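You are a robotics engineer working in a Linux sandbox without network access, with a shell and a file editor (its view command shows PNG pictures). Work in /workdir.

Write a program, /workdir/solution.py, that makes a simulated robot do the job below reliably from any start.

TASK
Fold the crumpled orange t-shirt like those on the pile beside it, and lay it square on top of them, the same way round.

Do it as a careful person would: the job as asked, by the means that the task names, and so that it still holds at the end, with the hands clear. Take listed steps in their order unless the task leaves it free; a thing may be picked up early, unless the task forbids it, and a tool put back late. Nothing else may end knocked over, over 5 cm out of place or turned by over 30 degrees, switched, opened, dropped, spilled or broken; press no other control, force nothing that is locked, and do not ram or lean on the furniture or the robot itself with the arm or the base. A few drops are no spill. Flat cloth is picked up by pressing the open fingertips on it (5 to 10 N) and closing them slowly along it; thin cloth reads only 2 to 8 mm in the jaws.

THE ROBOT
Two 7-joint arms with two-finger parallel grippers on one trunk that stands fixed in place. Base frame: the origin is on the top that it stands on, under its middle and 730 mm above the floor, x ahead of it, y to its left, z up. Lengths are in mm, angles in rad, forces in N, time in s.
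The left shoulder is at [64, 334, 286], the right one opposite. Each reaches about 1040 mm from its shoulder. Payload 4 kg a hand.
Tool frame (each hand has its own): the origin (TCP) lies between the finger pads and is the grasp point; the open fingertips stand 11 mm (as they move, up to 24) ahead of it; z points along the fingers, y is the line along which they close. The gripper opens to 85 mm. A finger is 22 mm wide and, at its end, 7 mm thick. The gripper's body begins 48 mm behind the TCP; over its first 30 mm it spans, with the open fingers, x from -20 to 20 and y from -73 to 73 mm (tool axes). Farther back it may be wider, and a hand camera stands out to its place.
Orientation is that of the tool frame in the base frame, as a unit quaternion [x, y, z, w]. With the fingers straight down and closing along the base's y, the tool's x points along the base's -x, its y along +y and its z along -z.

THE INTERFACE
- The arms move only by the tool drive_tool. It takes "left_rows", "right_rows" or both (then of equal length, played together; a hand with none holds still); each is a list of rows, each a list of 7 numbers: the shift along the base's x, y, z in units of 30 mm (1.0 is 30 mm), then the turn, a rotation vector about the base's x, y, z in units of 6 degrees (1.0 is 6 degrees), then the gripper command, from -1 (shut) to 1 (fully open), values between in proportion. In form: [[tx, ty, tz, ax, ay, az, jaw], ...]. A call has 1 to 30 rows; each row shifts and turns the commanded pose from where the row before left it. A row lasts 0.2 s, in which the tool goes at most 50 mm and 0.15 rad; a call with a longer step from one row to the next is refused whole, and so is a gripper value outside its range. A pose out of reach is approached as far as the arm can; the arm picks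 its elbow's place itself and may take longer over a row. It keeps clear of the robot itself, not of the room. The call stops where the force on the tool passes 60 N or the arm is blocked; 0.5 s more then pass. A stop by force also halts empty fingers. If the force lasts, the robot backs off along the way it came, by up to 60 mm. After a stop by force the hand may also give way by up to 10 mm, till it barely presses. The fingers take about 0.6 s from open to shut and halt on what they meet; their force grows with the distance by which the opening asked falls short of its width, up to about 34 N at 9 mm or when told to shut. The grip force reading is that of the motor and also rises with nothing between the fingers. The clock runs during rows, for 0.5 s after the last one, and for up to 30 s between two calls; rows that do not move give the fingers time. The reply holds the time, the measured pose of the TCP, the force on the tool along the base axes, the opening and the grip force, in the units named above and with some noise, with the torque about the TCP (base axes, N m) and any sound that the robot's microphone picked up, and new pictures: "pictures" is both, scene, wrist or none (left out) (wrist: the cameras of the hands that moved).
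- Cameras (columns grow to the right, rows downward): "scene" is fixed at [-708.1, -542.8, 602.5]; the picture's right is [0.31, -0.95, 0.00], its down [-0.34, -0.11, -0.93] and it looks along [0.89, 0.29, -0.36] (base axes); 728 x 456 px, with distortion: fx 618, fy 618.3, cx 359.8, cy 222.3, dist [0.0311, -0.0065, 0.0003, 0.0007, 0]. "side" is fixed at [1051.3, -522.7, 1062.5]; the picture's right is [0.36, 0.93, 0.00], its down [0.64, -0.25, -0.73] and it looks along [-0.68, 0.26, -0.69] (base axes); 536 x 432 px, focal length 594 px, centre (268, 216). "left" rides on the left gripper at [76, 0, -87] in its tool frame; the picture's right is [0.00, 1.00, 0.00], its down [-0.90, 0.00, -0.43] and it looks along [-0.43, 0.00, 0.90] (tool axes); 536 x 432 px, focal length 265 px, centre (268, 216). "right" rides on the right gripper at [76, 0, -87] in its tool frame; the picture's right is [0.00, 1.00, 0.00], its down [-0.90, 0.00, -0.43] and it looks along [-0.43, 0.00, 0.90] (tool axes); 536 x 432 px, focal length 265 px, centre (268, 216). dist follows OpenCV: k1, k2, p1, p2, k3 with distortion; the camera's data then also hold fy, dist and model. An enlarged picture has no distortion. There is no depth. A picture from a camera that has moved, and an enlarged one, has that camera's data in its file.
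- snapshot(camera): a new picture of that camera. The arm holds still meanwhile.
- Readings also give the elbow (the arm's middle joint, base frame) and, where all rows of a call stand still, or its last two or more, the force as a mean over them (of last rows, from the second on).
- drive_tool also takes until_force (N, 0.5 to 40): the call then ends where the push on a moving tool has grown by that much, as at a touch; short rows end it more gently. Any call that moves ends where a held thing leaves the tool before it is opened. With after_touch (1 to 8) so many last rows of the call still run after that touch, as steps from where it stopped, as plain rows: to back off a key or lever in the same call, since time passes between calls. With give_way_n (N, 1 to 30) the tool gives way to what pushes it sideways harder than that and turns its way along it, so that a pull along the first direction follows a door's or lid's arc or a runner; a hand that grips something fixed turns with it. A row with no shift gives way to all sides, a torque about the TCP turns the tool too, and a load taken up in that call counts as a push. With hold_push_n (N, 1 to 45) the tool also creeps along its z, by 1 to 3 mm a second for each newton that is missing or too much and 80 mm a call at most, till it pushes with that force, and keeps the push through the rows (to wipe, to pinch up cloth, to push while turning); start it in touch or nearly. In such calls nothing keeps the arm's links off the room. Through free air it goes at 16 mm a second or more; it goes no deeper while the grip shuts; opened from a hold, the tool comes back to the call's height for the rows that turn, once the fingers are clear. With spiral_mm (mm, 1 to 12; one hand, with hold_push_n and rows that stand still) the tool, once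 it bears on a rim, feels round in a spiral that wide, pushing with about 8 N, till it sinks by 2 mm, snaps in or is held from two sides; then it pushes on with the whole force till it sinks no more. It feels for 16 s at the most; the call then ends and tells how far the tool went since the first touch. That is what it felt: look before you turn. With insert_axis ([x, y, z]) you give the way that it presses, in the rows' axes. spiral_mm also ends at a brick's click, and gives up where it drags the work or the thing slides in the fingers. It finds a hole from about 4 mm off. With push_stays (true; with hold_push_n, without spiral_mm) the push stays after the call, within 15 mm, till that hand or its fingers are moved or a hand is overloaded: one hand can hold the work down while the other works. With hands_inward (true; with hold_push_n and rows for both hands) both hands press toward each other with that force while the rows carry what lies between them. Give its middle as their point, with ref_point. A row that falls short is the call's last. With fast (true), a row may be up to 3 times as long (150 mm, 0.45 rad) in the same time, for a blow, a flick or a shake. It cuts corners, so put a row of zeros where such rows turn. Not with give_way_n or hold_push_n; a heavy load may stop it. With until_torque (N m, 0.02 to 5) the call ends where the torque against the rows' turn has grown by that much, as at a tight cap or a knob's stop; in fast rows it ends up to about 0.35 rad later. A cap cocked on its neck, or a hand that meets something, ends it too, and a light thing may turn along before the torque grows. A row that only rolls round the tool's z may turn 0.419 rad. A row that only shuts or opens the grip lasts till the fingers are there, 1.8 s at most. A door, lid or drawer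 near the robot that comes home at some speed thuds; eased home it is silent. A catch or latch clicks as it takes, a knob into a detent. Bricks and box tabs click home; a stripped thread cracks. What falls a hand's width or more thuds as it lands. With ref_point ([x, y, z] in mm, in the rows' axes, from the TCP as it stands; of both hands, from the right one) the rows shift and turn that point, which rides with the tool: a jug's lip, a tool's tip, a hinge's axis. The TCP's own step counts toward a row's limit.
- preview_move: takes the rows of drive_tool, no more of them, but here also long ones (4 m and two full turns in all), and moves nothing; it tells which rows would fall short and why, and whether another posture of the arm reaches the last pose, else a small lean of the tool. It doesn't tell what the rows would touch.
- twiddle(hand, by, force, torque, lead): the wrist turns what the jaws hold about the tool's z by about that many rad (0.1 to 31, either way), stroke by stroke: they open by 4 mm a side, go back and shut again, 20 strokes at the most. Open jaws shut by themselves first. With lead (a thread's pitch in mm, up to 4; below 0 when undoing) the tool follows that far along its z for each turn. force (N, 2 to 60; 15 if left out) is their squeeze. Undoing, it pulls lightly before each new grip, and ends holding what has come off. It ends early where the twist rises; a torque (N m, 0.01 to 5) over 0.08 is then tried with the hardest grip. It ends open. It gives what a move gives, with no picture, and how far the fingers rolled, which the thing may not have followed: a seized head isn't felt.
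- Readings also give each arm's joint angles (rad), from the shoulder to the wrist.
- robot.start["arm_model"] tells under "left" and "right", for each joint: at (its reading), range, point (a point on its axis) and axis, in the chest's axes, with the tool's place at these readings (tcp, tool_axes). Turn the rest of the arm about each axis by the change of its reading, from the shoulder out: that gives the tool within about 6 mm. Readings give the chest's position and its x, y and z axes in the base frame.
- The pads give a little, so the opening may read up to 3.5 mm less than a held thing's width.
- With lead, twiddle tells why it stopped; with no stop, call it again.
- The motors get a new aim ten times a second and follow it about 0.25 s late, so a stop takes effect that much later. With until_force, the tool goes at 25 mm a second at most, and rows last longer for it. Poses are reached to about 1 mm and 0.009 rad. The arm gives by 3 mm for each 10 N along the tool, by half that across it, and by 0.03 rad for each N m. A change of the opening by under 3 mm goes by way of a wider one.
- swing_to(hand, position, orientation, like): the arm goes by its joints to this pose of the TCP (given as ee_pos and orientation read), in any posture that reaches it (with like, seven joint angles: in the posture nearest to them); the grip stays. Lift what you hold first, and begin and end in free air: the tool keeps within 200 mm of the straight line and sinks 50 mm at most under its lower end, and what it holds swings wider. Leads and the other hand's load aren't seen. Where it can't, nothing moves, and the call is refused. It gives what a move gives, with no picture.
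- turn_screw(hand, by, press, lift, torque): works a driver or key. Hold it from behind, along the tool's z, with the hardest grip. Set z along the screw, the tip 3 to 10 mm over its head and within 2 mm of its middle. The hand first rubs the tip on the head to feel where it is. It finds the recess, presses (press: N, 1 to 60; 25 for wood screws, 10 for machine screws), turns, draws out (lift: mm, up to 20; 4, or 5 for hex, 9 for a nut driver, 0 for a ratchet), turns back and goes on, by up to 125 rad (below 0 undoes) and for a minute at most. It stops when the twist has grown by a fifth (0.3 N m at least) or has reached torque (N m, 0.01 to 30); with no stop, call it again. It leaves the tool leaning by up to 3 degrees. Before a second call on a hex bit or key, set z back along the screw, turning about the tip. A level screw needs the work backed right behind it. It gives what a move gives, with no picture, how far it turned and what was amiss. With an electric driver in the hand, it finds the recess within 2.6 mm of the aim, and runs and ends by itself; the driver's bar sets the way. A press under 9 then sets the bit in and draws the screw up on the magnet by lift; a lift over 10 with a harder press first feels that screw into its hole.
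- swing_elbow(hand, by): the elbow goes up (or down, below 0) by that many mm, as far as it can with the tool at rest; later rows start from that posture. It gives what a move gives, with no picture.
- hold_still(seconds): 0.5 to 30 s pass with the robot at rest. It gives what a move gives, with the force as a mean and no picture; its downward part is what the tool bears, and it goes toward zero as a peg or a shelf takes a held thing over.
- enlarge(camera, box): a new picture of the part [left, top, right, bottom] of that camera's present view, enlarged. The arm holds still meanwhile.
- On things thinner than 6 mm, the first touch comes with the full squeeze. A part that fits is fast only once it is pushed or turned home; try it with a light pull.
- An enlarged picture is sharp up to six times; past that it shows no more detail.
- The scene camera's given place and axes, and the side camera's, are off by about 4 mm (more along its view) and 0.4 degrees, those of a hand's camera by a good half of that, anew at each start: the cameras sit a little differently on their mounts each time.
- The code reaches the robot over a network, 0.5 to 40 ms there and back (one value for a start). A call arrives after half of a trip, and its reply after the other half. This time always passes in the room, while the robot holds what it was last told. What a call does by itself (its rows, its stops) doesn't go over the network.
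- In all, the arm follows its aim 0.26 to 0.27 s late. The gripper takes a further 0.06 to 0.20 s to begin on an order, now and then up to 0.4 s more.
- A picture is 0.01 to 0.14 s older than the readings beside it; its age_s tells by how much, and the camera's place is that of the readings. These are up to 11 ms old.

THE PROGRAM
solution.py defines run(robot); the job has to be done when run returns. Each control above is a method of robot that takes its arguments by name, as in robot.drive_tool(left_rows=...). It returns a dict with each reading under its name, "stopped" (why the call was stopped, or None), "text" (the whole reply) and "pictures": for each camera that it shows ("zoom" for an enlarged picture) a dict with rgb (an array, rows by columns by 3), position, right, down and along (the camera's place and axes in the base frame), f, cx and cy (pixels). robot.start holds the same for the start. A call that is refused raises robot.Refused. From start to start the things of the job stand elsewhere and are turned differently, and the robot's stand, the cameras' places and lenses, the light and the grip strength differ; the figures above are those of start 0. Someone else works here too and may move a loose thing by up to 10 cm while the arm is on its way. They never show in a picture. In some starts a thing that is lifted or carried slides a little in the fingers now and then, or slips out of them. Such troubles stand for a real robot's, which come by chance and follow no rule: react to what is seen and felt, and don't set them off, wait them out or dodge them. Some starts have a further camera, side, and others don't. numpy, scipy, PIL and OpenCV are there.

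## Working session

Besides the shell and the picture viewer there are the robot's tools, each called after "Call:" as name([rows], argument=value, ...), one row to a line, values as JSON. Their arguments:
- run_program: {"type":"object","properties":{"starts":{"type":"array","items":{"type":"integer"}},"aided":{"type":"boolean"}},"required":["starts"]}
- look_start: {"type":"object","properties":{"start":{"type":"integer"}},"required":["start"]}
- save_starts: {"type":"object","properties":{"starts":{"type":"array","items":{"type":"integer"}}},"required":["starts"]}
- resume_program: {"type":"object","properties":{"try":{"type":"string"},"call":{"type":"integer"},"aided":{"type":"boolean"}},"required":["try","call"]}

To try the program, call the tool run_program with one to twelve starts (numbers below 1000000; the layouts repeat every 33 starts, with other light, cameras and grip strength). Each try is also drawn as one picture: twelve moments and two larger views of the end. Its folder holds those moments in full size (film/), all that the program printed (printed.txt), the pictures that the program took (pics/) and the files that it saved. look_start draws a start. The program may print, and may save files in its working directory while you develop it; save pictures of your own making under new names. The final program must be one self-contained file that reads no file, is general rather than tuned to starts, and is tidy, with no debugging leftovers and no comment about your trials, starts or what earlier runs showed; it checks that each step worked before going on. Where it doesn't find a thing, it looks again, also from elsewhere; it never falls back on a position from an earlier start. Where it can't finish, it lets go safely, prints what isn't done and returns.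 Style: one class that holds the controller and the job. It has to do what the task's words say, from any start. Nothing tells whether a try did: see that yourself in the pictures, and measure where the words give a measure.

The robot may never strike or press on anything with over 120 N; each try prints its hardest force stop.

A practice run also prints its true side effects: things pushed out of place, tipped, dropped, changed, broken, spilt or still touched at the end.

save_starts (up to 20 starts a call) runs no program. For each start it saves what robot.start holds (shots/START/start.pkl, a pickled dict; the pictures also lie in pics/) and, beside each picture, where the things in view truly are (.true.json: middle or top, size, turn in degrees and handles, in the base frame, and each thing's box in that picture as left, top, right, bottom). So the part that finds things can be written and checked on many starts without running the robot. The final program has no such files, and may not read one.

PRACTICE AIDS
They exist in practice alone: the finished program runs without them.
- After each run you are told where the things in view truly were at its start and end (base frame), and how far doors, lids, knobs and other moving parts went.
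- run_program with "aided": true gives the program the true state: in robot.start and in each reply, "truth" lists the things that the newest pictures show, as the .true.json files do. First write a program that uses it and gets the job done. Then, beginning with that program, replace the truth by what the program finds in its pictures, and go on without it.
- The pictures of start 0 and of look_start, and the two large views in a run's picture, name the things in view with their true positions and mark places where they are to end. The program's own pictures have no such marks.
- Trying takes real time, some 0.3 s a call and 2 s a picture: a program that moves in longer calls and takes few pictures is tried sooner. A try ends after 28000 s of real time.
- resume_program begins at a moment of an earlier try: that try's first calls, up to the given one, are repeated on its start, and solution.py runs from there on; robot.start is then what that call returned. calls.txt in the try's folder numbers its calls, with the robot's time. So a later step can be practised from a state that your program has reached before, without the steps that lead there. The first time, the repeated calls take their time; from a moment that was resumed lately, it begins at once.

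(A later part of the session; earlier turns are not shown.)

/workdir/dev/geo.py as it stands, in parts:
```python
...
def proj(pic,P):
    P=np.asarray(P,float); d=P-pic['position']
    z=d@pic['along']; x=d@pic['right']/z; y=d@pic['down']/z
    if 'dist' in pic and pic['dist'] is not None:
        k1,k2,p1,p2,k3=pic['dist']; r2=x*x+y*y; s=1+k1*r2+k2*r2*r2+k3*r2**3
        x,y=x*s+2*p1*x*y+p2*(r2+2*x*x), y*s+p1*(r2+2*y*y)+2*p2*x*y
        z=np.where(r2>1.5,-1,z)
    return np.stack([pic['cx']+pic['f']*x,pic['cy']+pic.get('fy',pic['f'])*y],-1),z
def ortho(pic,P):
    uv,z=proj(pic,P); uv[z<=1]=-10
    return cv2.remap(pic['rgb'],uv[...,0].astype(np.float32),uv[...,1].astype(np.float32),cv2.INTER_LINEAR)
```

```bash
cd /workdir; cat src/c_motion.py src/dev_log.py dev/e3.py; cat dev/geo.py dev/m.py dev/pole.py
```

```text
class Mishap(Exception):
    """A step did not go as planned; the job goes on from a new look."""


class ShirtFolder:
    def __init__(self, robot):
        self.robot, self.reply = robot, dict(robot.start)
        self.pose = {hand: self.measured(hand) for hand in HANDS}
        self.jaw = {hand: float(np.clip(self.reply[hand + "_width"], 0, 85)) for hand in HANDS}
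        self.rows = {hand: [] for hand in HANDS}
        self.room = self.pile = None

    # ---- moving ----

    def call(self, name, **arguments):
        reply = getattr(self.robot, name)(**arguments)
        self.reply.update(reply)
        return reply

    def measured(self, hand):
        point = np.array(self.reply[hand + "_ee_pos"], float)
        turn = Rotation.from_quat(self.reply[hand + "_orientation"])
        z = turn.apply([0, 0, 1])
        lean = np.arccos(np.clip(-z[2], -1, 1)) * heading(bearing(z))
        x = (Rotation.from_rotvec([-lean[1], lean[0], 0]) * turn).apply([1, 0, 0])
        outward = azimuth(hand, point)
        return np.array([*point, outward + wrap(bearing(x) - outward), *lean])

    def queue(self, ways, pace=48.0, ramp=1):
        """Add rows that follow the ways at up to pace mm a row, easing in and out over ramp rows."""
        turn = 0.14 if pace < 50 else 0.25
        effort = 1e-6
        for hand, way in ways.items():
            turns, wrist = rotation(way), way[:, :3] - HAND_LENGTH * tool_axes(way)[2]
            effort = np.maximum.reduce([effort + np.zeros(len(way) - 1), length(np.diff(way[:, :3], axis=0)) / pace,
                                        (turns[1:] * turns[:-1].inv()).magnitude() / turn,
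                                        np.abs(np.diff(azimuth(hand, wrist))) / 0.25])
        spent = np.concatenate([[0], np.cumsum(effort)])
        for count in itertools.count(1):
            rank = np.arange(1, count + 1)
            speeds = np.minimum(1, np.minimum(rank, rank[::-1]) / (ramp + 1))
            if speeds.sum() >= spent[-1]:
                break
        for mark in np.cumsum(speeds) * spent[-1] / speeds.sum():
            self.step({hand: np.array([np.interp(mark, spent, part) for part in way.T]) for hand, way in ways.items()})

    def step(self, poses=None):
        """Add one row that ends at these poses; the other hands stand still."""
        for hand in HANDS:
            before, after = self.pose[hand], (poses or {}).get(hand, self.pose[hand])
            turn = (rotation(after) * rotation(before).inv()).as_rotvec(degrees=True)
            self.rows[hand].append([*map(float, (after - before)[:3] / 30), *map(float, turn / 6), self.jaw[hand] / 42.5 - 1])
            self.pose[hand] = after

    def send(self, hands=HANDS, **options):
        """Play the queued rows, and make sure that the hands got there."""
        rows, self.rows = self.rows, {hand: [] for hand in HANDS}
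        for first in range(0, len(rows["left"]), 30):
            batch = {hand + "_rows": rows[hand][first:first + 30] for hand in hands}
            steps = np.concatenate(list(batch.values()))
            fast = length(steps[:, :3]).max() > 1.65 or length(steps[:, 3:6]).max() > 1.42
            reply = self.call("drive_tool", **batch, **options, **({"fast": True} if fast else {}))
            if reply["stopped"]:
                self.pose = {hand: self.measured(hand) for hand in HANDS}
                raise Mishap(reply["stopped"])
        off = {hand: self.measured(hand) for hand in HANDS}
        if "hold_push_n" in options:
            for hand in hands:
                self.pose[hand] = np.concatenate([off[hand][:3], self.pose[hand][3:]])
        elif max(length(off[hand][:3] - self.pose[hand][:3]) for hand in HANDS) > 25:
            self.pose = off
            raise Mishap("an arm fell short of its aim")

    def travel(self, goals, floor=130.0, pace=90.0, ramp=1):
        """Queue a way round the robot's own parts; where both hands cannot go at once, they take turns."""
        ways, spare = route(self.pose, goals, floor)
        plans = [(spare, [ways])]
        if spare < 0 and len(goals) == 2:
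            for first, second in itertools.permutations(goals):
                one, spare_one = route(self.pose, {first: goals[first]}, floor)
                two, spare_two = route({**self.pose, first: goals[first]}, {second: goals[second]}, floor)
                plans.append((min(spare_one, spare_two), [one, two]))
        spare, legs = max(plans, key=lambda plan: plan[0])
        if spare < min(-20, clearance(self.pose) - 10):
            raise Mishap("no free way for the arms")
        for ways in legs:
            self.queue(ways, pace, ramp)

    def shift(self, hands, offset, pace=48.0, ramp=0):
        self.queue({hand: np.array([self.pose[hand], self.pose[hand] + [*offset, 0, 0, 0]]) for hand in hands}, pace, ramp)

    def ready_posture(self, hand, pose):
        """Swing an arm to a pose with its elbow up and its wrist in the middle of its travel."""
        wrist = pose[:3] - HAND_LENGTH * tool_axes(pose)[2]
        _, upper, fore = elbow_angles(length(wrist[:2] - SHOULDER[hand][:2]), wrist[2] - SHOULDER[hand][2])
        like = [-np.sign(SHOULDER[hand][1]) * azimuth(hand, wrist), np.pi / 2 - upper, 0, upper - fore, 0,
                fore + np.pi / 2 - length(pose[4:]), 0]
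        self.call("swing_to", hand=hand, position=pose[:3].tolist(), orientation=rotation(pose).as_quat().tolist(),
                  like=[float(angle) for angle in like])
        self.pose[hand] = self.measured(hand)

    @staticmethod
    def outlook(hand, turn, radius=230.0, lean=0.6, z=500.0):
        """A high pose near the arm's column from which its camera looks out along turn."""
        return np.array([*SHOULDER[hand][:2] + radius * heading(turn), z, turn, *lean * heading(turn)])


import time as _time, json as _json, pickle as _pickle, traceback as _tb


class DevMixin:
    def __init__(self, robot):
        self._t0 = _time.time(); self._n = 0; self._log = open('log.txt', 'w')
        super().__init__(robot)

    def note(self, *a):
        with np.printoptions(precision=2, suppress=True, linewidth=200):
            print(*a, file=self._log, flush=True)

    def call(self, name, **k):
        r = super().call(name, **k); self._n += 1
        if name in ('snapshot', 'enlarge'):
            self.note(f'#{self._n} {name} {k}')
        else:
            n = len(k.get('left_rows', k.get('right_rows', [])))
            self.note(f"#{self._n} [{_time.time()-self._t0:.0f} t={r.get('t')}] {name} n={n}", {a: b for a, b in k.items() if 'rows' not in a and name == 'drive_tool'})
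            for h in HANDS:
                if h + '_ee_pos' in r:
                    m = self.measured(h)
                    self.note(f"     {h[0]} {m[:3].round()} {m[3:]} err {(m-self.pose[h])[:3].round(1)} {np.degrees((rotation(m)*rotation(self.pose[h]).inv()).magnitude()):.1f} F{r[h+'_wrist_force']} w{r[h+'_width']} g{r[h+'_grasp_force']} q{np.round(r[h+'_joint angles'],2)}")
            for l in r['text'].split('\n'):
                if not l.startswith(('t:', 'left_', 'right_', 'chest', 'left joints', 'right joints')): self.note('     !', l[:300])
        for t in r.get('truth', []):
            if 'crew' in t['name']:
                self.truth = t; self.note('     TRUTH', {a: b for a, b in t.items() if a not in ('name', 'box')})
            elif t['centre'][2] > 45: self.true_pile = t
        return r


class Dev(DevMixin, ShirtFolder):
    def go(self):
        for h, sg in (('right', -1), ('left', 1)):
            self.ready_posture(h, self.outlook(h, 0.45 * sg, 300))
        for turn, rad, lean in ((0.45, 300, .6), (-0.6, 230, .6), (-1.6, 150, .25), (-2.75, 230, .5)):
            self.travel({h: self.outlook(h, turn * sg, rad, lean) for h, sg in (('right', -1), ('left', 1))}, 400)
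            self.send(pictures='wrist')
        print(self.true_pile)
        c = self.robot.start['left_ee_pos']
        if abs(c[0] - 356.9) < 2:
            P = posed
            for g in [dict(right=P('right', (-470, 40), 640)), dict(right=P('right', (-260, -300), 330, 1.9), left=P('left', (-480, 60), 70, -1.2)),
                      dict(right=P('right', (-600, -270), 400, 1.57), left=P('left', (-600, 270), 400, -1.57)),
                      dict(right=P('right', (-200, -270), 60, 1.57), left=P('left', (-200, 270), 60, -1.57)),
                      dict(right=P('right', (-190, -150), 60, 1.57), left=P('left', (-190, 150), 60, -1.57)),
                      dict(right=P('right', (-250, 40), 60, 3.14), left=self.outlook('left', -2.75)),
                      dict(right=P('right', (-600, -60), 60, 1.57), left=P('left', (-600, 90), 60, -1.57)),
                      dict(right=P('right', (-420, -200), 530, 3.14), left=P('left', (-180, 120), 530, -3.14)),
                      dict(right=P('right', (-470, 40), 640), left=self.outlook('left', -2.75)),
                      dict(right=P('right', (300, -200), 620)),
                      dict(left=P('left', (400, 250), 330))]:
                try:
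                    self.note('goal', g, clearance({**self.pose, **g}))
                    self.travel(g, min(590, *[min(g[h][2], self.pose[h][2]) for h in g])); self.send()
                except Mishap as e:
                    self.note('MISHAP', e)


def run(robot):
    Dev(robot).go()
import numpy as np, cv2
def proj(pic,P):
    P=np.asarray(P,float); d=P-pic['position']
    z=d@pic['along']; x=d@pic['right']/z; y=d@pic['down']/z
    if 'dist' in pic and pic['dist'] is not None:
        k1,k2,p1,p2,k3=pic['dist']; r2=x*x+y*y; s=1+k1*r2+k2*r2*r2+k3*r2**3
        x,y=x*s+2*p1*x*y+p2*(r2+2*x*x), y*s+p1*(r2+2*y*y)+2*p2*x*y
        z=np.where(r2>1.5,-1,z)
    return np.stack([pic['cx']+pic['f']*x,pic['cy']+pic.get('fy',pic['f'])*y],-1),z
def ortho(pic,P):
    uv,z=proj(pic,P); uv[z<=1]=-10
    return cv2.remap(pic['rgb'],uv[...,0].astype(np.float32),uv[...,1].astype(np.float32),cv2.INTER_LINEAR)
import sys,cv2,numpy as np
# montage: out cols height files...
out,cols,H=sys.argv[1],int(sys.argv[2]),int(sys.argv[3])
ims=[]
for f in sys.argv[4:]:
    a=cv2.imread(f); a=cv2.resize(a,(int(a.shape[1]*H/a.shape[0]),H),interpolation=cv2.INTER_AREA if H<a.shape[0] else cv2.INTER_CUBIC)
    cv2.putText(a,f.split('/')[-1][:-4],(4,14),0,.5,(0,255,0),1); ims.append(a)
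rows=[np.hstack(ims[i:i+cols]) for i in range(0,len(ims),cols)]
W=max(r.shape[1] for r in rows)
cv2.imwrite(out,np.vstack([np.pad(r,((0,0),(0,W-r.shape[1]),(0,0))) for r in rows]))
import json,numpy as np,cv2,pickle,sys
from geo import *
def load(f):
    p={k:(np.array(v) if isinstance(v,list) else v) for k,v in json.load(open(f+'.json')).items()}
    p['rgb']=cv2.imread(f+'.png')[:,:,::-1]; return p
# draw the y=0 plane as seen by cameras that look at it from the side
X,Z=np.meshgrid(np.arange(-600,300,2.),np.arange(1400,-50,-2.))
P=np.dstack([X,0*X,Z]); out=[]
for f in ['runs/004_start4/pics/015_left','shots/0/pics/000_scene','shots/17/pics/000_side','shots/18/pics/000_side']:
    a=ortho(load(f),P).copy()
    for x in range(-600,300,100): cv2.line(a,((x+600)//2,0),((x+600)//2,725),(0,255,0) if x else (255,0,0),1)
    for z in range(0,1400,100): cv2.line(a,(0,(1400-z)//2),(450,(1400-z)//2),(0,255,0) if z%500 else (255,0,0),1)
    out.append(a)
cv2.imwrite('dev/o.png',np.hstack(out)[:,:,::-1])
```

```bash
cd /workdir; cat runs/005_start4/log.txt | cut -c1-220; ls runs/005_start4/pics runs/005_start4/film
```

```text
#1 [12 t=8.3] swing_to n=0 {}
     l [357. 118. 359.] [-3.14359265  0.          0.        ] err [0. 0. 0.] 0.0 F[0.2, 0.4, 0.6] w85.2 g0.1 q[ 0.26  0.14 -0.42  1.55  0.06  1.46  2.46]
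     r [ 330. -461.  500.] [-0.451403    0.53568499 -0.26041928] err [-132.5 -117.2  197.7] 155.3 F[-0.2, 0.3, 0.6] w85.2 g0.1 q[-0.44 -0.43  0.    1.72  0.    1.26  0.  ]
     TRUTH {'centre': [345.0, -110.0, 26.0], 'corners': [[375.0, -226.0, 3.0], [494.0, -102.0, 8.0], [316.0, 16.0, 6.0], [211.0, -112.0, 30.0]], 'top_z': 80.0, 'own_corners': [[324.0, -54.0, 6.0], [370.0, -82.0, 2.0], [3
#2 [25 t=16.1] swing_to n=0 {}
     l [330. 460. 500.] [0.44732419 0.53737698 0.26377483] err [-27.1 342.  141.2] 155.4 F[-0.2, 0.6, 0.8] w85.2 g0.1 q[-0.47 -0.43 -0.    1.72 -0.01  1.26  0.02]
     r [ 330. -461.  500.] [-0.451403    0.53568499 -0.26041928] err [ 0.  -0.1 -0.1] 0.0 F[0.1, -1.0, -0.1] w85.2 g0.1 q[-0.44 -0.43  0.01  1.72  0.    1.26  0.  ]
     TRUTH {'centre': [345.0, -110.0, 26.0], 'corners': [[375.0, -226.0, 3.0], [494.0, -102.0, 8.0], [316.0, 16.0, 6.0], [211.0, -112.0, 30.0]], 'top_z': 80.0, 'own_corners': [[324.0, -54.0, 6.0], [370.0, -82.0, 2.0], [3
#3 [29 t=16.9] drive_tool n=1 {'pictures': 'wrist'}
     l [330. 460. 499.] [0.44983063 0.54449832 0.25994643] err [-0.2 -0.3 -0.7] 0.2 F[0.0, 0.1, -0.5] w85.2 g0.1 q[-0.46 -0.44  0.    1.73 -0.01  1.25  0.02]
     r [ 330. -460.  501.] [-0.45029815  0.54400472 -0.26426171] err [0.4 0.4 0.6] 0.3 F[0.5, -0.5, -0.2] w85.2 g0.1 q[-0.44 -0.44  0.    1.72  0.    1.25 -0.  ]
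     TRUTH {'centre': [345.0, -110.0, 26.0], 'corners': [[375.0, -226.0, 3.0], [494.0, -102.0, 8.0], [316.0, 16.0, 6.0], [211.0, -112.0, 30.0]], 'top_z': 80.0, 'own_corners': [[324.0, -54.0, 6.0], [370.0, -82.0, 2.0], [3
#4 [35 t=18.7] drive_tool n=6 {'pictures': 'wrist', 'fast': True}
     l [249. 201. 500.] [-0.5997705   0.49827616 -0.34115423] err [-0.6  1.3 -0.2] 0.2 F[0.0, -1.2, -0.9] w85.2 g0.1 q[ 0.02 -0.61 -0.09  1.77 -0.33  1.44  0.44]
     r [ 250. -200.  498.] [0.60177149 0.49905161 0.3377142 ] err [ 0.1  0.2 -1.8] 0.3 F[-0.7, -0.2, 0.1] w85.2 g0.1 q[ 0.02 -0.61 -0.09  1.78 -0.32  1.43  0.44]
     TRUTH {'centre': [345.0, -110.0, 26.0], 'corners': [[375.0, -226.0, 3.0], [494.0, -102.0, 8.0], [316.0, 16.0, 6.0], [211.0, -112.0, 30.0]], 'top_z': 80.0, 'own_corners': [[324.0, -54.0, 6.0], [370.0, -82.0, 2.0], [3
#5 [40 t=20.7] drive_tool n=6 {'pictures': 'wrist', 'fast': True}
     l [ 56. 181. 501.] [-1.59502893 -0.00732771 -0.25370739] err [0.6 1.2 0.8] 0.4 F[-0.8, -0.5, -0.1] w85.2 g0.0 q[ 0.43 -0.58 -0.21  1.59 -0.35  1.96  0.82]
     r [  57. -181.  500.] [ 1.59787949 -0.00765168  0.25088673] err [ 1.4 -0.9  0.4] 0.1 F[0.5, 0.5, 0.0] w85.2 g0.2 q[ 0.42 -0.58 -0.21  1.59 -0.35  1.96  0.84]
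     TRUTH {'centre': [345.0, -110.0, 26.0], 'corners': [[375.0, -226.0, 3.0], [494.0, -102.0, 8.0], [316.0, 16.0, 6.0], [211.0, -112.0, 30.0]], 'top_z': 80.0, 'own_corners': [[324.0, -54.0, 6.0], [370.0, -82.0, 2.0], [3
#6 [46 t=22.9] drive_tool n=6 {'pictures': 'wrist', 'fast': True}
     l [-153.  242.  499.] [-2.74680153 -0.46528869 -0.18785932] err [-0.   0.3 -1. ] 0.3 F[-0.1, -0.4, 0.0] w85.2 g0.0 q[ 1.06 -0.68 -0.26  1.7  -0.72  1.95  1.14]
     r [-152. -242.  503.] [ 2.75287808 -0.46612659  0.18655255] err [1.1 0.6 2.7] 0.3 F[0.0, -0.8, 0.3] w85.2 g0.0 q[ 1.12 -0.66 -0.26  1.68 -0.7   1.92  1.1 ]
     TRUTH {'centre': [345.0, -110.0, 26.0], 'corners': [[375.0, -226.0, 3.0], [494.0, -102.0, 8.0], [316.0, 16.0, 6.0], [211.0, -112.0, 30.0]], 'top_z': 80.0, 'own_corners': [[324.0, -54.0, 6.0], [370.0, -82.0, 2.0], [3
goal {'right': array([-470.  ,   40.  ,  640.  ,    2.53,   -0.72,    0.5 ])} 8.456663237977835
#7 [51 t=25.0] drive_tool n=7 {'fast': True}
     l [-152.  242.  499.] [-2.74477765 -0.46542038 -0.18631828] err [ 0.3 -0.  -1. ] 0.5 F[0.1, -0.8, 0.1] w85.2 g0.0 q[ 1.06 -0.68 -0.26  1.7  -0.72  1.95  1.14]
     r [-468.   40.  640.] [ 2.53793248 -0.72466297  0.5003515 ] err [ 2.2  0.4 -0.2] 0.3 F[0.1, 0.3, -0.1] w85.2 g0.1 q[-0.11 -0.58 -1.47  0.73 -1.26  1.51  0.43]
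     TRUTH {'centre': [345.0, -110.0, 26.0], 'corners': [[375.0, -226.0, 3.0], [494.0, -102.0, 8.0], [316.0, 16.0, 6.0], [211.0, -112.0, 30.0]], 'top_z': 80.0, 'own_corners': [[324.0, -54.0, 6.0], [370.0, -82.0, 2.0], [3
goal {'right': array([-260. , -300. ,  330. ,    1.9,   -0. ,    0. ]), 'left': array([-480. ,   60. ,   70. ,   -1.2,   -0. ,   -0. ])} 30.565238270638684
#8 [57 t=27.9] drive_tool n=8 {'fast': True}
     l [-479.   58.   67.] [-1.19541131e+00 -1.12498938e-03 -1.65251549e-03] err [ 1.4 -1.5 -3. ] 0.3 F[-0.3, -0.7, -1.2] w85.2 g0.1 q[ 0.01 -1.37 -1.59  1.18 -1.38  1.63 -0.78]
     r [-262. -303.  333.] [ 1.90458002 -0.00325796  0.00231855] err [-1.9 -2.9  3.4] 0.3 F[0.2, 0.0, -0.3] w85.2 g0.0 q[ 0.91 -0.8  -1.08  1.72 -0.72  1.8  -0.12]
     TRUTH {'centre': [345.0, -110.0, 26.0], 'corners': [[375.0, -226.0, 3.0], [494.0, -102.0, 8.0], [316.0, 16.0, 6.0], [211.0, -112.0, 30.0]], 'top_z': 80.0, 'own_corners': [[324.0, -54.0, 6.0], [370.0, -82.0, 2.0], [3
goal {'right': array([-600.  , -270.  ,  400.  ,    1.57,   -0.36,    0.03]), 'left': array([-600.  ,  270.  ,  400.  ,   -1.57,   -0.36,   -0.03])} 29.720170083285513
#9 [62 t=30.4] drive_tool n=6 {'fast': True}
     l [-602.  269.  398.] [-1.56935851 -0.35977012 -0.03581159] err [-2.1 -0.8 -1.7] 0.3 F[0.6, 1.1, 0.4] w85.2 g0.1 q[ 0.27 -0.93 -1.44  0.72 -1.37  1.79 -1.04]
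     r [-599. -269.  401.] [ 1.57366989 -0.35681121  0.03502129] err [1.4 1.1 1.2] 0.3 F[-0.7, 0.3, -0.7] w85.2 g0.1 q[ 0.27 -0.91 -1.51  0.72 -1.3   1.77 -1.04]
     TRUTH {'centre': [345.0, -110.0, 26.0], 'corners': [[375.0, -226.0, 3.0], [494.0, -102.0, 8.0], [316.0, 16.0, 6.0], [211.0, -112.0, 30.0]], 'top_z': 80.0, 'own_corners': [[324.0, -54.0, 6.0], [370.0, -82.0, 2.0], [3
goal {'right': array([-200.  , -270.  ,   60.  ,    1.57,    0.03,   -0.01]), 'left': array([-200.  ,  270.  ,   60.  ,   -1.57,    0.03,    0.01])} 60.26293850140442
#10 [69 t=34.2] drive_tool n=7 {'fast': True}
     l [-206.  276.   64.] [-1.58211162  0.01002025  0.02115875] err [-5.7  5.6  3.6] 1.5 F[0.1, 0.8, 0.2] w85.2 g0.1 q[ 0.65 -1.13 -1.5   2.36 -1.19  1.34  0.12]
     r [-199. -268.   60.] [1.57079633 0.02545831 0.        ] err [ 0.6  2.  -0.4] 0.4 F[0.4, 0.2, 0.6] w85.2 g0.2 q[ 0.64 -1.14 -1.51  2.37 -1.19  1.3   0.12]
     ! the left forearm leant on something, up to 79 N
     ! hardest press of base, trunk or arm so far: 79 N
     ! stops so far: 1
     ! stopped in row 7 (left hand): the arm was blocked (forearm on something outside); the commanded pose is now the measured one
     TRUTH {'centre': [345.0, -110.0, 26.0], 'corners': [[375.0, -226.0, 3.0], [494.0, -102.0, 8.0], [316.0, 16.0, 6.0], [211.0, -112.0, 30.0]], 'top_z': 80.0, 'own_corners': [[324.0, -54.0, 6.0], [370.0, -82.0, 2.0], [3
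MISHAP stopped in row 7 (left hand): the arm was blocked (forearm on something outside); the commanded pose is now the measured one
goal {'right': array([-190.  , -150.  ,   60.  ,    1.57,    0.  ,   -0.  ]), 'left': array([-190.  ,  150.  ,   60.  ,   -1.57,    0.  ,    0.  ])} 80.53010987934124
#11 [74 t=36.4] drive_tool n=3 {'fast': True}
     l [-192.  150.   59.] [-1.57079633e+00  1.73217254e-19 -2.82885243e-03] err [-1.5  0.5 -0.7] 0.2 F[0.7, 0.0, 0.4] w85.2 g0.1 q[ 0.23 -1.13 -1.57  2.26 -1.22  1.29  0.41]
     r [-190. -150.   56.] [1.57362518 0.         0.        ] err [ 0.5 -0.3 -3.8] 0.2 F[0.5, -1.1, 0.5] w85.2 g0.0 q[ 0.22 -1.11 -1.6   2.27 -1.22  1.26  0.42]
     ! hardest press of base, trunk or arm so far: 79 N
     ! stops so far: 1
     TRUTH {'centre': [345.0, -110.0, 26.0], 'corners': [[375.0, -226.0, 3.0], [494.0, -102.0, 8.0], [316.0, 16.0, 6.0], [211.0, -112.0, 30.0]], 'top_z': 80.0, 'own_corners': [[324.0, -54.0, 6.0], [370.0, -82.0, 2.0], [3
goal {'right': array([-250.  ,   40.  ,   60.  ,    3.14,   -0.  ,    0.  ]), 'left': array([-152.59,  242.22,  500.  ,   -2.75,   -0.55,   -0.23])} 9.960833247539043
#12 [78 t=38.6] drive_tool n=8 {'fast': True}
     l [-154.  240.  504.] [-2.74762255 -0.55279287 -0.22833885] err [-1.2 -2.   3.7] 0.2 F[1.2, -0.1, 0.5] w85.2 g0.1 q[ 1.29 -0.68 -0.18  1.75 -0.71  1.8   1.04]
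     r [-248.   39.   60.] [ 3.13959265e+00 -5.99997600e-06 -5.99997600e-03] err [ 1.8 -0.9  0.2] 0.3 F[-0.4, 0.7, 1.1] w85.2 g0.1 q[-0.26 -1.07 -1.91  1.68 -1.08  1.23  1.77]
     ! hardest press of base, trunk or arm so far: 79 N
     ! stops so far: 1
     TRUTH {'centre': [345.0, -110.0, 26.0], 'corners': [[375.0, -226.0, 3.0], [494.0, -102.0, 8.0], [316.0, 16.0, 6.0], [211.0, -112.0, 30.0]], 'top_z': 80.0, 'own_corners': [[324.0, -54.0, 6.0], [370.0, -82.0, 2.0], [3
goal {'right': array([-600.  ,  -60.  ,   60.  ,    1.57,   -0.1 ,    0.04]), 'left': array([-600.  ,   90.  ,   60.  ,   -1.57,   -0.06,   -0.02])} -51.429883646743335
MISHAP no free way for the arms
goal {'right': array([-420.  , -200.  ,  530.  ,    3.14,   -0.25,    0.07]), 'left': array([-180.  ,  120.  ,  530.  ,   -3.14,   -0.11,   -0.1 ])} -39.53618231256705
MISHAP no free way for the arms
goal {'right': array([-470.  ,   40.  ,  640.  ,    2.53,   -0.72,    0.5 ]), 'left': array([-152.59,  242.22,  500.  ,   -2.75,   -0.55,   -0.23])} 8.456663237977835
#13 [83 t=41.4] drive_tool n=8 {'fast': True}
     l [-154.  242.  500.] [-2.74721246 -0.56081147 -0.23008485] err [-0.9  0.2  0.2] 0.4 F[-0.1, 0.3, 1.1] w85.2 g0.1 q[ 1.3  -0.68 -0.18  1.77 -0.71  1.8   1.05]
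     r [-467.   39.  638.] [ 2.5351632  -0.72306881  0.50552956] err [ 2.9 -1.1 -2.1] 0.2 F[0.7, 0.4, -0.4] w85.2 g0.0 q[-0.09 -0.57 -1.49  0.75 -1.22  1.48  0.43]
     ! hardest press of base, trunk or arm so far: 79 N
     ! stops so far: 1
     TRUTH {'centre': [345.0, -110.0, 26.0], 'corners': [[375.0, -226.0, 3.0], [494.0, -102.0, 8.0], [316.0, 16.0, 6.0], [211.0, -112.0, 30.0]], 'top_z': 80.0, 'own_corners': [[324.0, -54.0, 6.0], [370.0, -82.0, 2.0], [3
goal {'right': array([ 300.  , -200.  ,  620.  ,    0.5 ,    0.39,    0.21])} 9.960833247539043
#14 [92 t=46.3] drive_tool n=16 {'fast': True}
     l [-154.  242.  500.] [-2.74926762 -0.55969114 -0.22721805] err [-1.1  0.1  0.1] 0.3 F[-0.1, 0.1, -0.4] w85.2 g0.1 q[ 1.3  -0.68 -0.18  1.77 -0.71  1.8   1.05]
     r [ 301. -200.  620.] [0.49492873 0.3910757  0.21315287] err [ 0.8  0.3 -0.1] 0.4 F[-0.2, 0.3, -0.1] w85.2 g0.0 q[ 0.49 -0.24  0.    1.1  -0.    1.83  0.01]
     ! hardest press of base, trunk or arm so far: 79 N
     ! stops so far: 1
     TRUTH {'centre': [345.0, -110.0, 26.0], 'corners': [[375.0, -226.0, 3.0], [494.0, -102.0, 8.0], [316.0, 16.0, 6.0], [211.0, -112.0, 30.0]], 'top_z': 80.0, 'own_corners': [[324.0, -54.0, 6.0], [370.0, -82.0, 2.0], [3
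goal {'left': array([400.  , 250.  , 330.  ,  -0.23,   0.  ,  -0.  ])} 53.20803670399883
#15 [98 t=50.0] drive_tool n=15 {'fast': True}
     l [399. 248. 329.] [-0.23059409 -0.00221761 -0.00175727] err [-0.9 -1.5 -0.7] 0.2 F[-0.3, 0.2, 0.1] w85.2 g0.0 q[ 0.57  0.1   0.38  1.69 -0.04  1.36  0.04]
     r [ 301. -200.  620.] [0.49492873 0.3910757  0.21315287] err [ 0.9  0.2 -0.2] 0.4 F[-0.5, 0.3, -0.4] w85.2 g0.1 q[ 0.49 -0.24  0.    1.1  -0.01  1.83  0.01]
     ! hardest press of base, trunk or arm so far: 79 N
     ! stops so far: 1
     TRUTH {'centre': [345.0, -110.0, 26.0], 'corners': [[375.0, -226.0, 3.0], [494.0, -102.0, 8.0], [316.0, 16.0, 6.0], [211.0, -112.0, 30.0]], 'top_z': 80.0, 'own_corners': [[324.0, -54.0, 6.0], [370.0, -82.0, 2.0], [3
runs/005_start4/film:
00_0s.png
01_8s.png
02_8s.png
03_16s.png
04_23s.png
05_28s.png
06_28s.png
07_34s.png
08_41s.png
09_50s.png
10_50s.png
11_50s.png

runs/005_start4/pics:
000_left.json
000_left.png
000_right.json
000_right.png
000_scene.json
000_scene.png
000_side.json
000_side.png
005_left.json
005_left.png
005_right.json
005_right.png
006_left.json
006_left.png
006_right.json
006_right.png
007_left.json
007_left.png
007_right.json
007_right.png
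008_left.json
008_left.png
008_right.json
008_right.png
```

```bash
cd /workdir; python3 dev/m.py dev/o.png 4 400 runs/005_start4/pics/*_left.png runs/005_start4/pics/*_right.png; ls runs/005_start4/pics/*.png
```

```text
runs/005_start4/pics/000_left.png
runs/005_start4/pics/000_right.png
runs/005_start4/pics/000_scene.png
runs/005_start4/pics/000_side.png
runs/005_start4/pics/005_left.png
runs/005_start4/pics/005_right.png
runs/005_start4/pics/006_left.png
runs/005_start4/pics/006_right.png
runs/005_start4/pics/007_left.png
runs/005_start4/pics/007_right.png
runs/005_start4/pics/008_left.png
runs/005_start4/pics/008_right.png
```

View /workdir/dev/o.png

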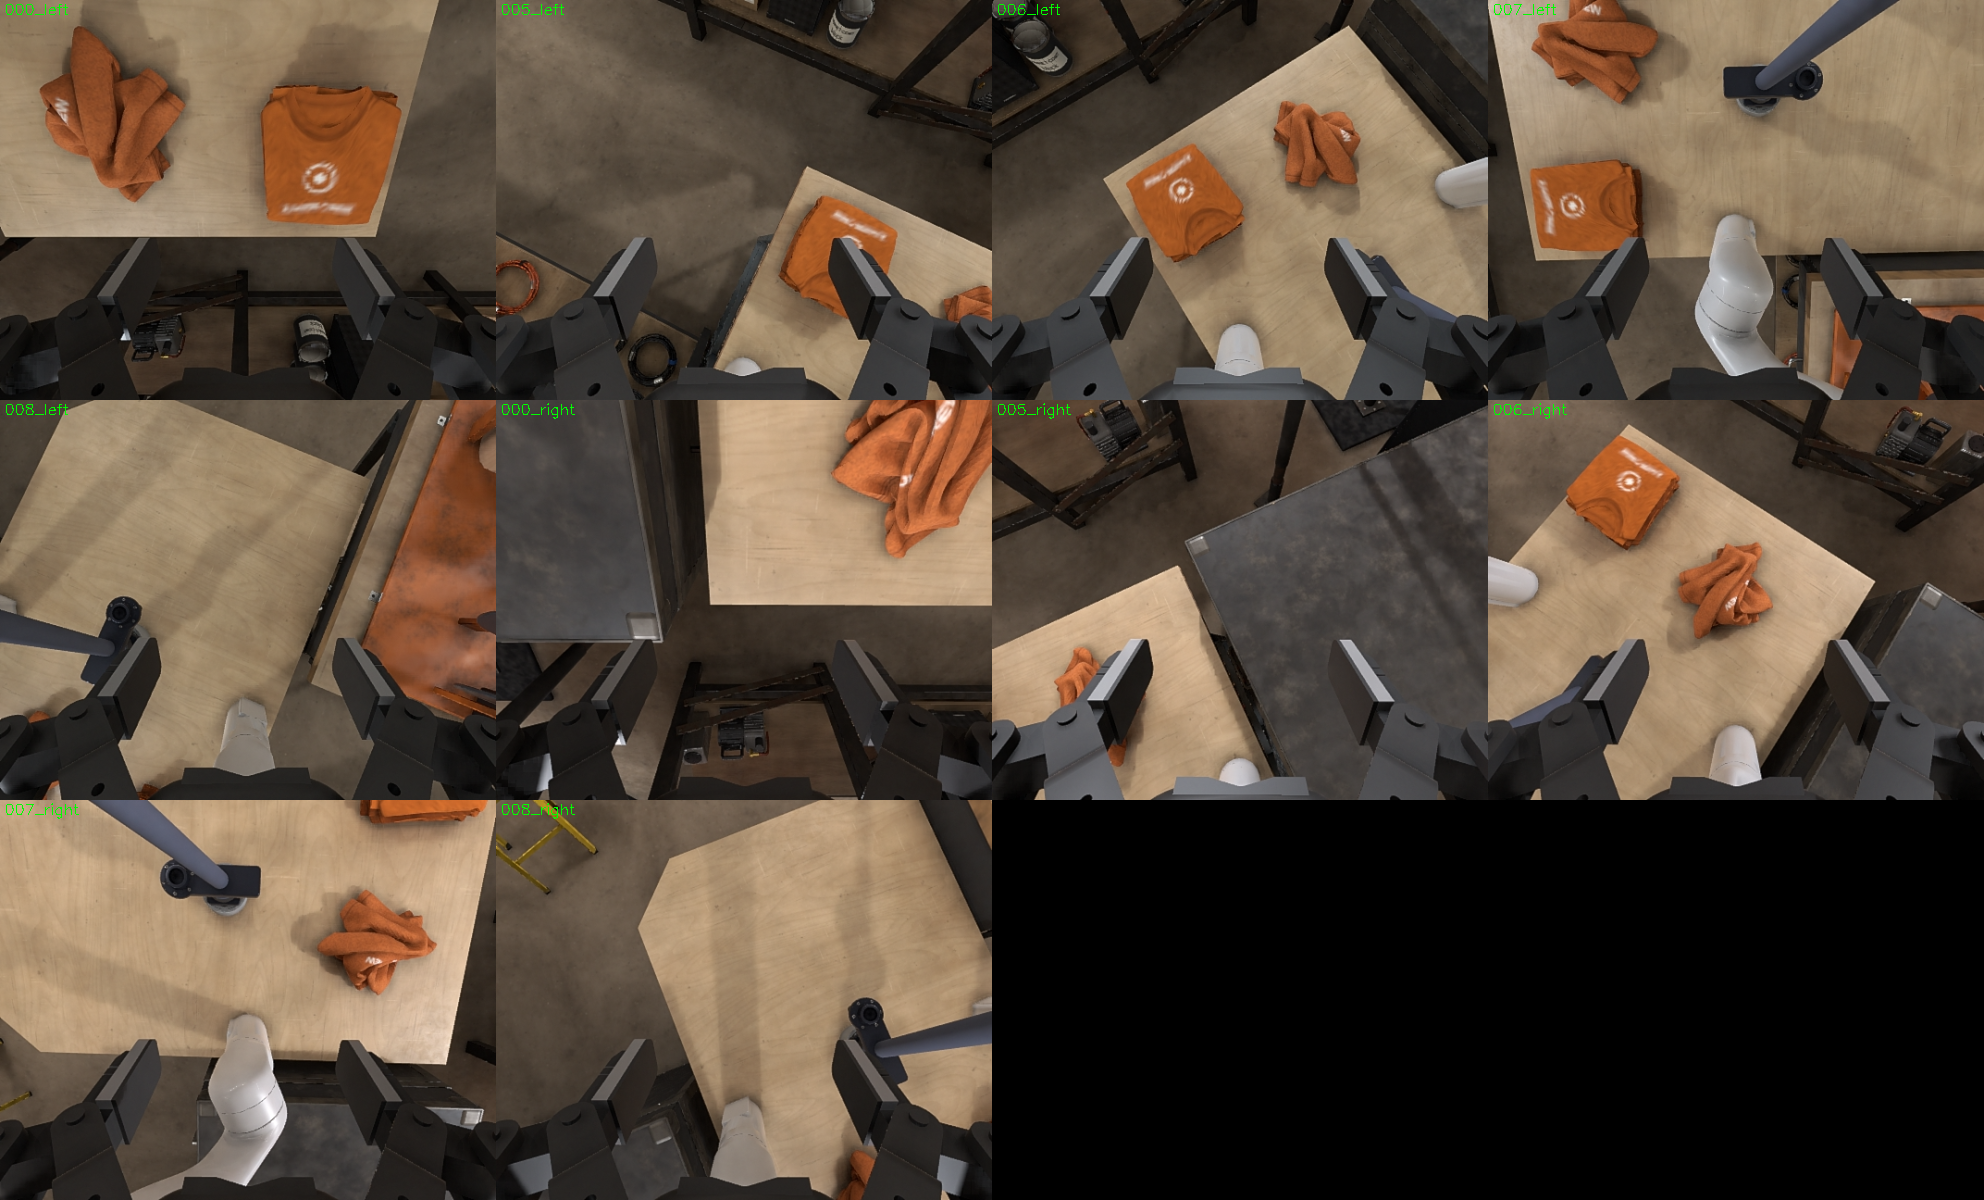

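```bash
cd /workdir; cat > dev/mos.py <<'EOF'
import sys,json,glob,numpy as np,cv2
sys.path.insert(0,'dev')
from geo import *
def load(f):
    p={k:(np.array(v) if isinstance(v,list) else v) for k,v in json.load(open(f+'.json')).items()}
    p['rgb']=cv2.imread(f+'.png')[:,:,::-1].copy(); return p
if __name__=='__main__':
  X,Y=np.meshgrid(np.arange(1100,-1000,-4.),np.arange(1000,-1000,-4.),indexing='ij')
  P=np.dstack([X,Y,0*X]); out=[]
  for s in sys.argv[1:]:
    st=[];W=[]
    for f in sorted(glob.glob(f'runs/005_start{s}/pics/00[5-9]*.png')):
        p=load(f[:-4]); uv,z=proj(p,P)
        ok=(z>1)&(uv[...,0]>0)&(uv[...,0]<535)&(uv[...,1]>0)&((uv[...,1]<250)|((abs(uv[...,0]-268)<85)&(uv[...,1]<330)))
        st.append(np.where(ok[...,None],ortho(p,P),np.nan))
    a=np.nan_to_num(np.nanmedian(st,0)).astype(np.uint8)
    for v in range(-1000,1100,200):
        cv2.line(a,(0,(1100-v)//4),(500,(1100-v)//4),(0,160,0) if v else (255,0,0),1); cv2.line(a,((1000-v)//4,0),((1000-v)//4,525),(0,160,0) if v else (255,0,0),1)
    for y in (330,-330): cv2.circle(a,((1000-y)//4,(1100-60)//4),12,(0,0,255),2); cv2.circle(a,((1000-y)//4,(1100-60)//4),180,(0,0,255),1)
    cv2.putText(a,s,(5,25),0,1,(255,255,0),2); out.append(a)
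  while len(out)%4: out.append(0*out[0])
  cv2.imwrite('dev/o.png',np.vstack([np.hstack(out[i:i+4]) for i in range(0,len(out),4)])[:,:,::-1])
EOF
python3 dev/mos.py 2 4 11 0 17 24 3 13 15 1 23 7 2>/dev/null
```

```text
(no output)
```

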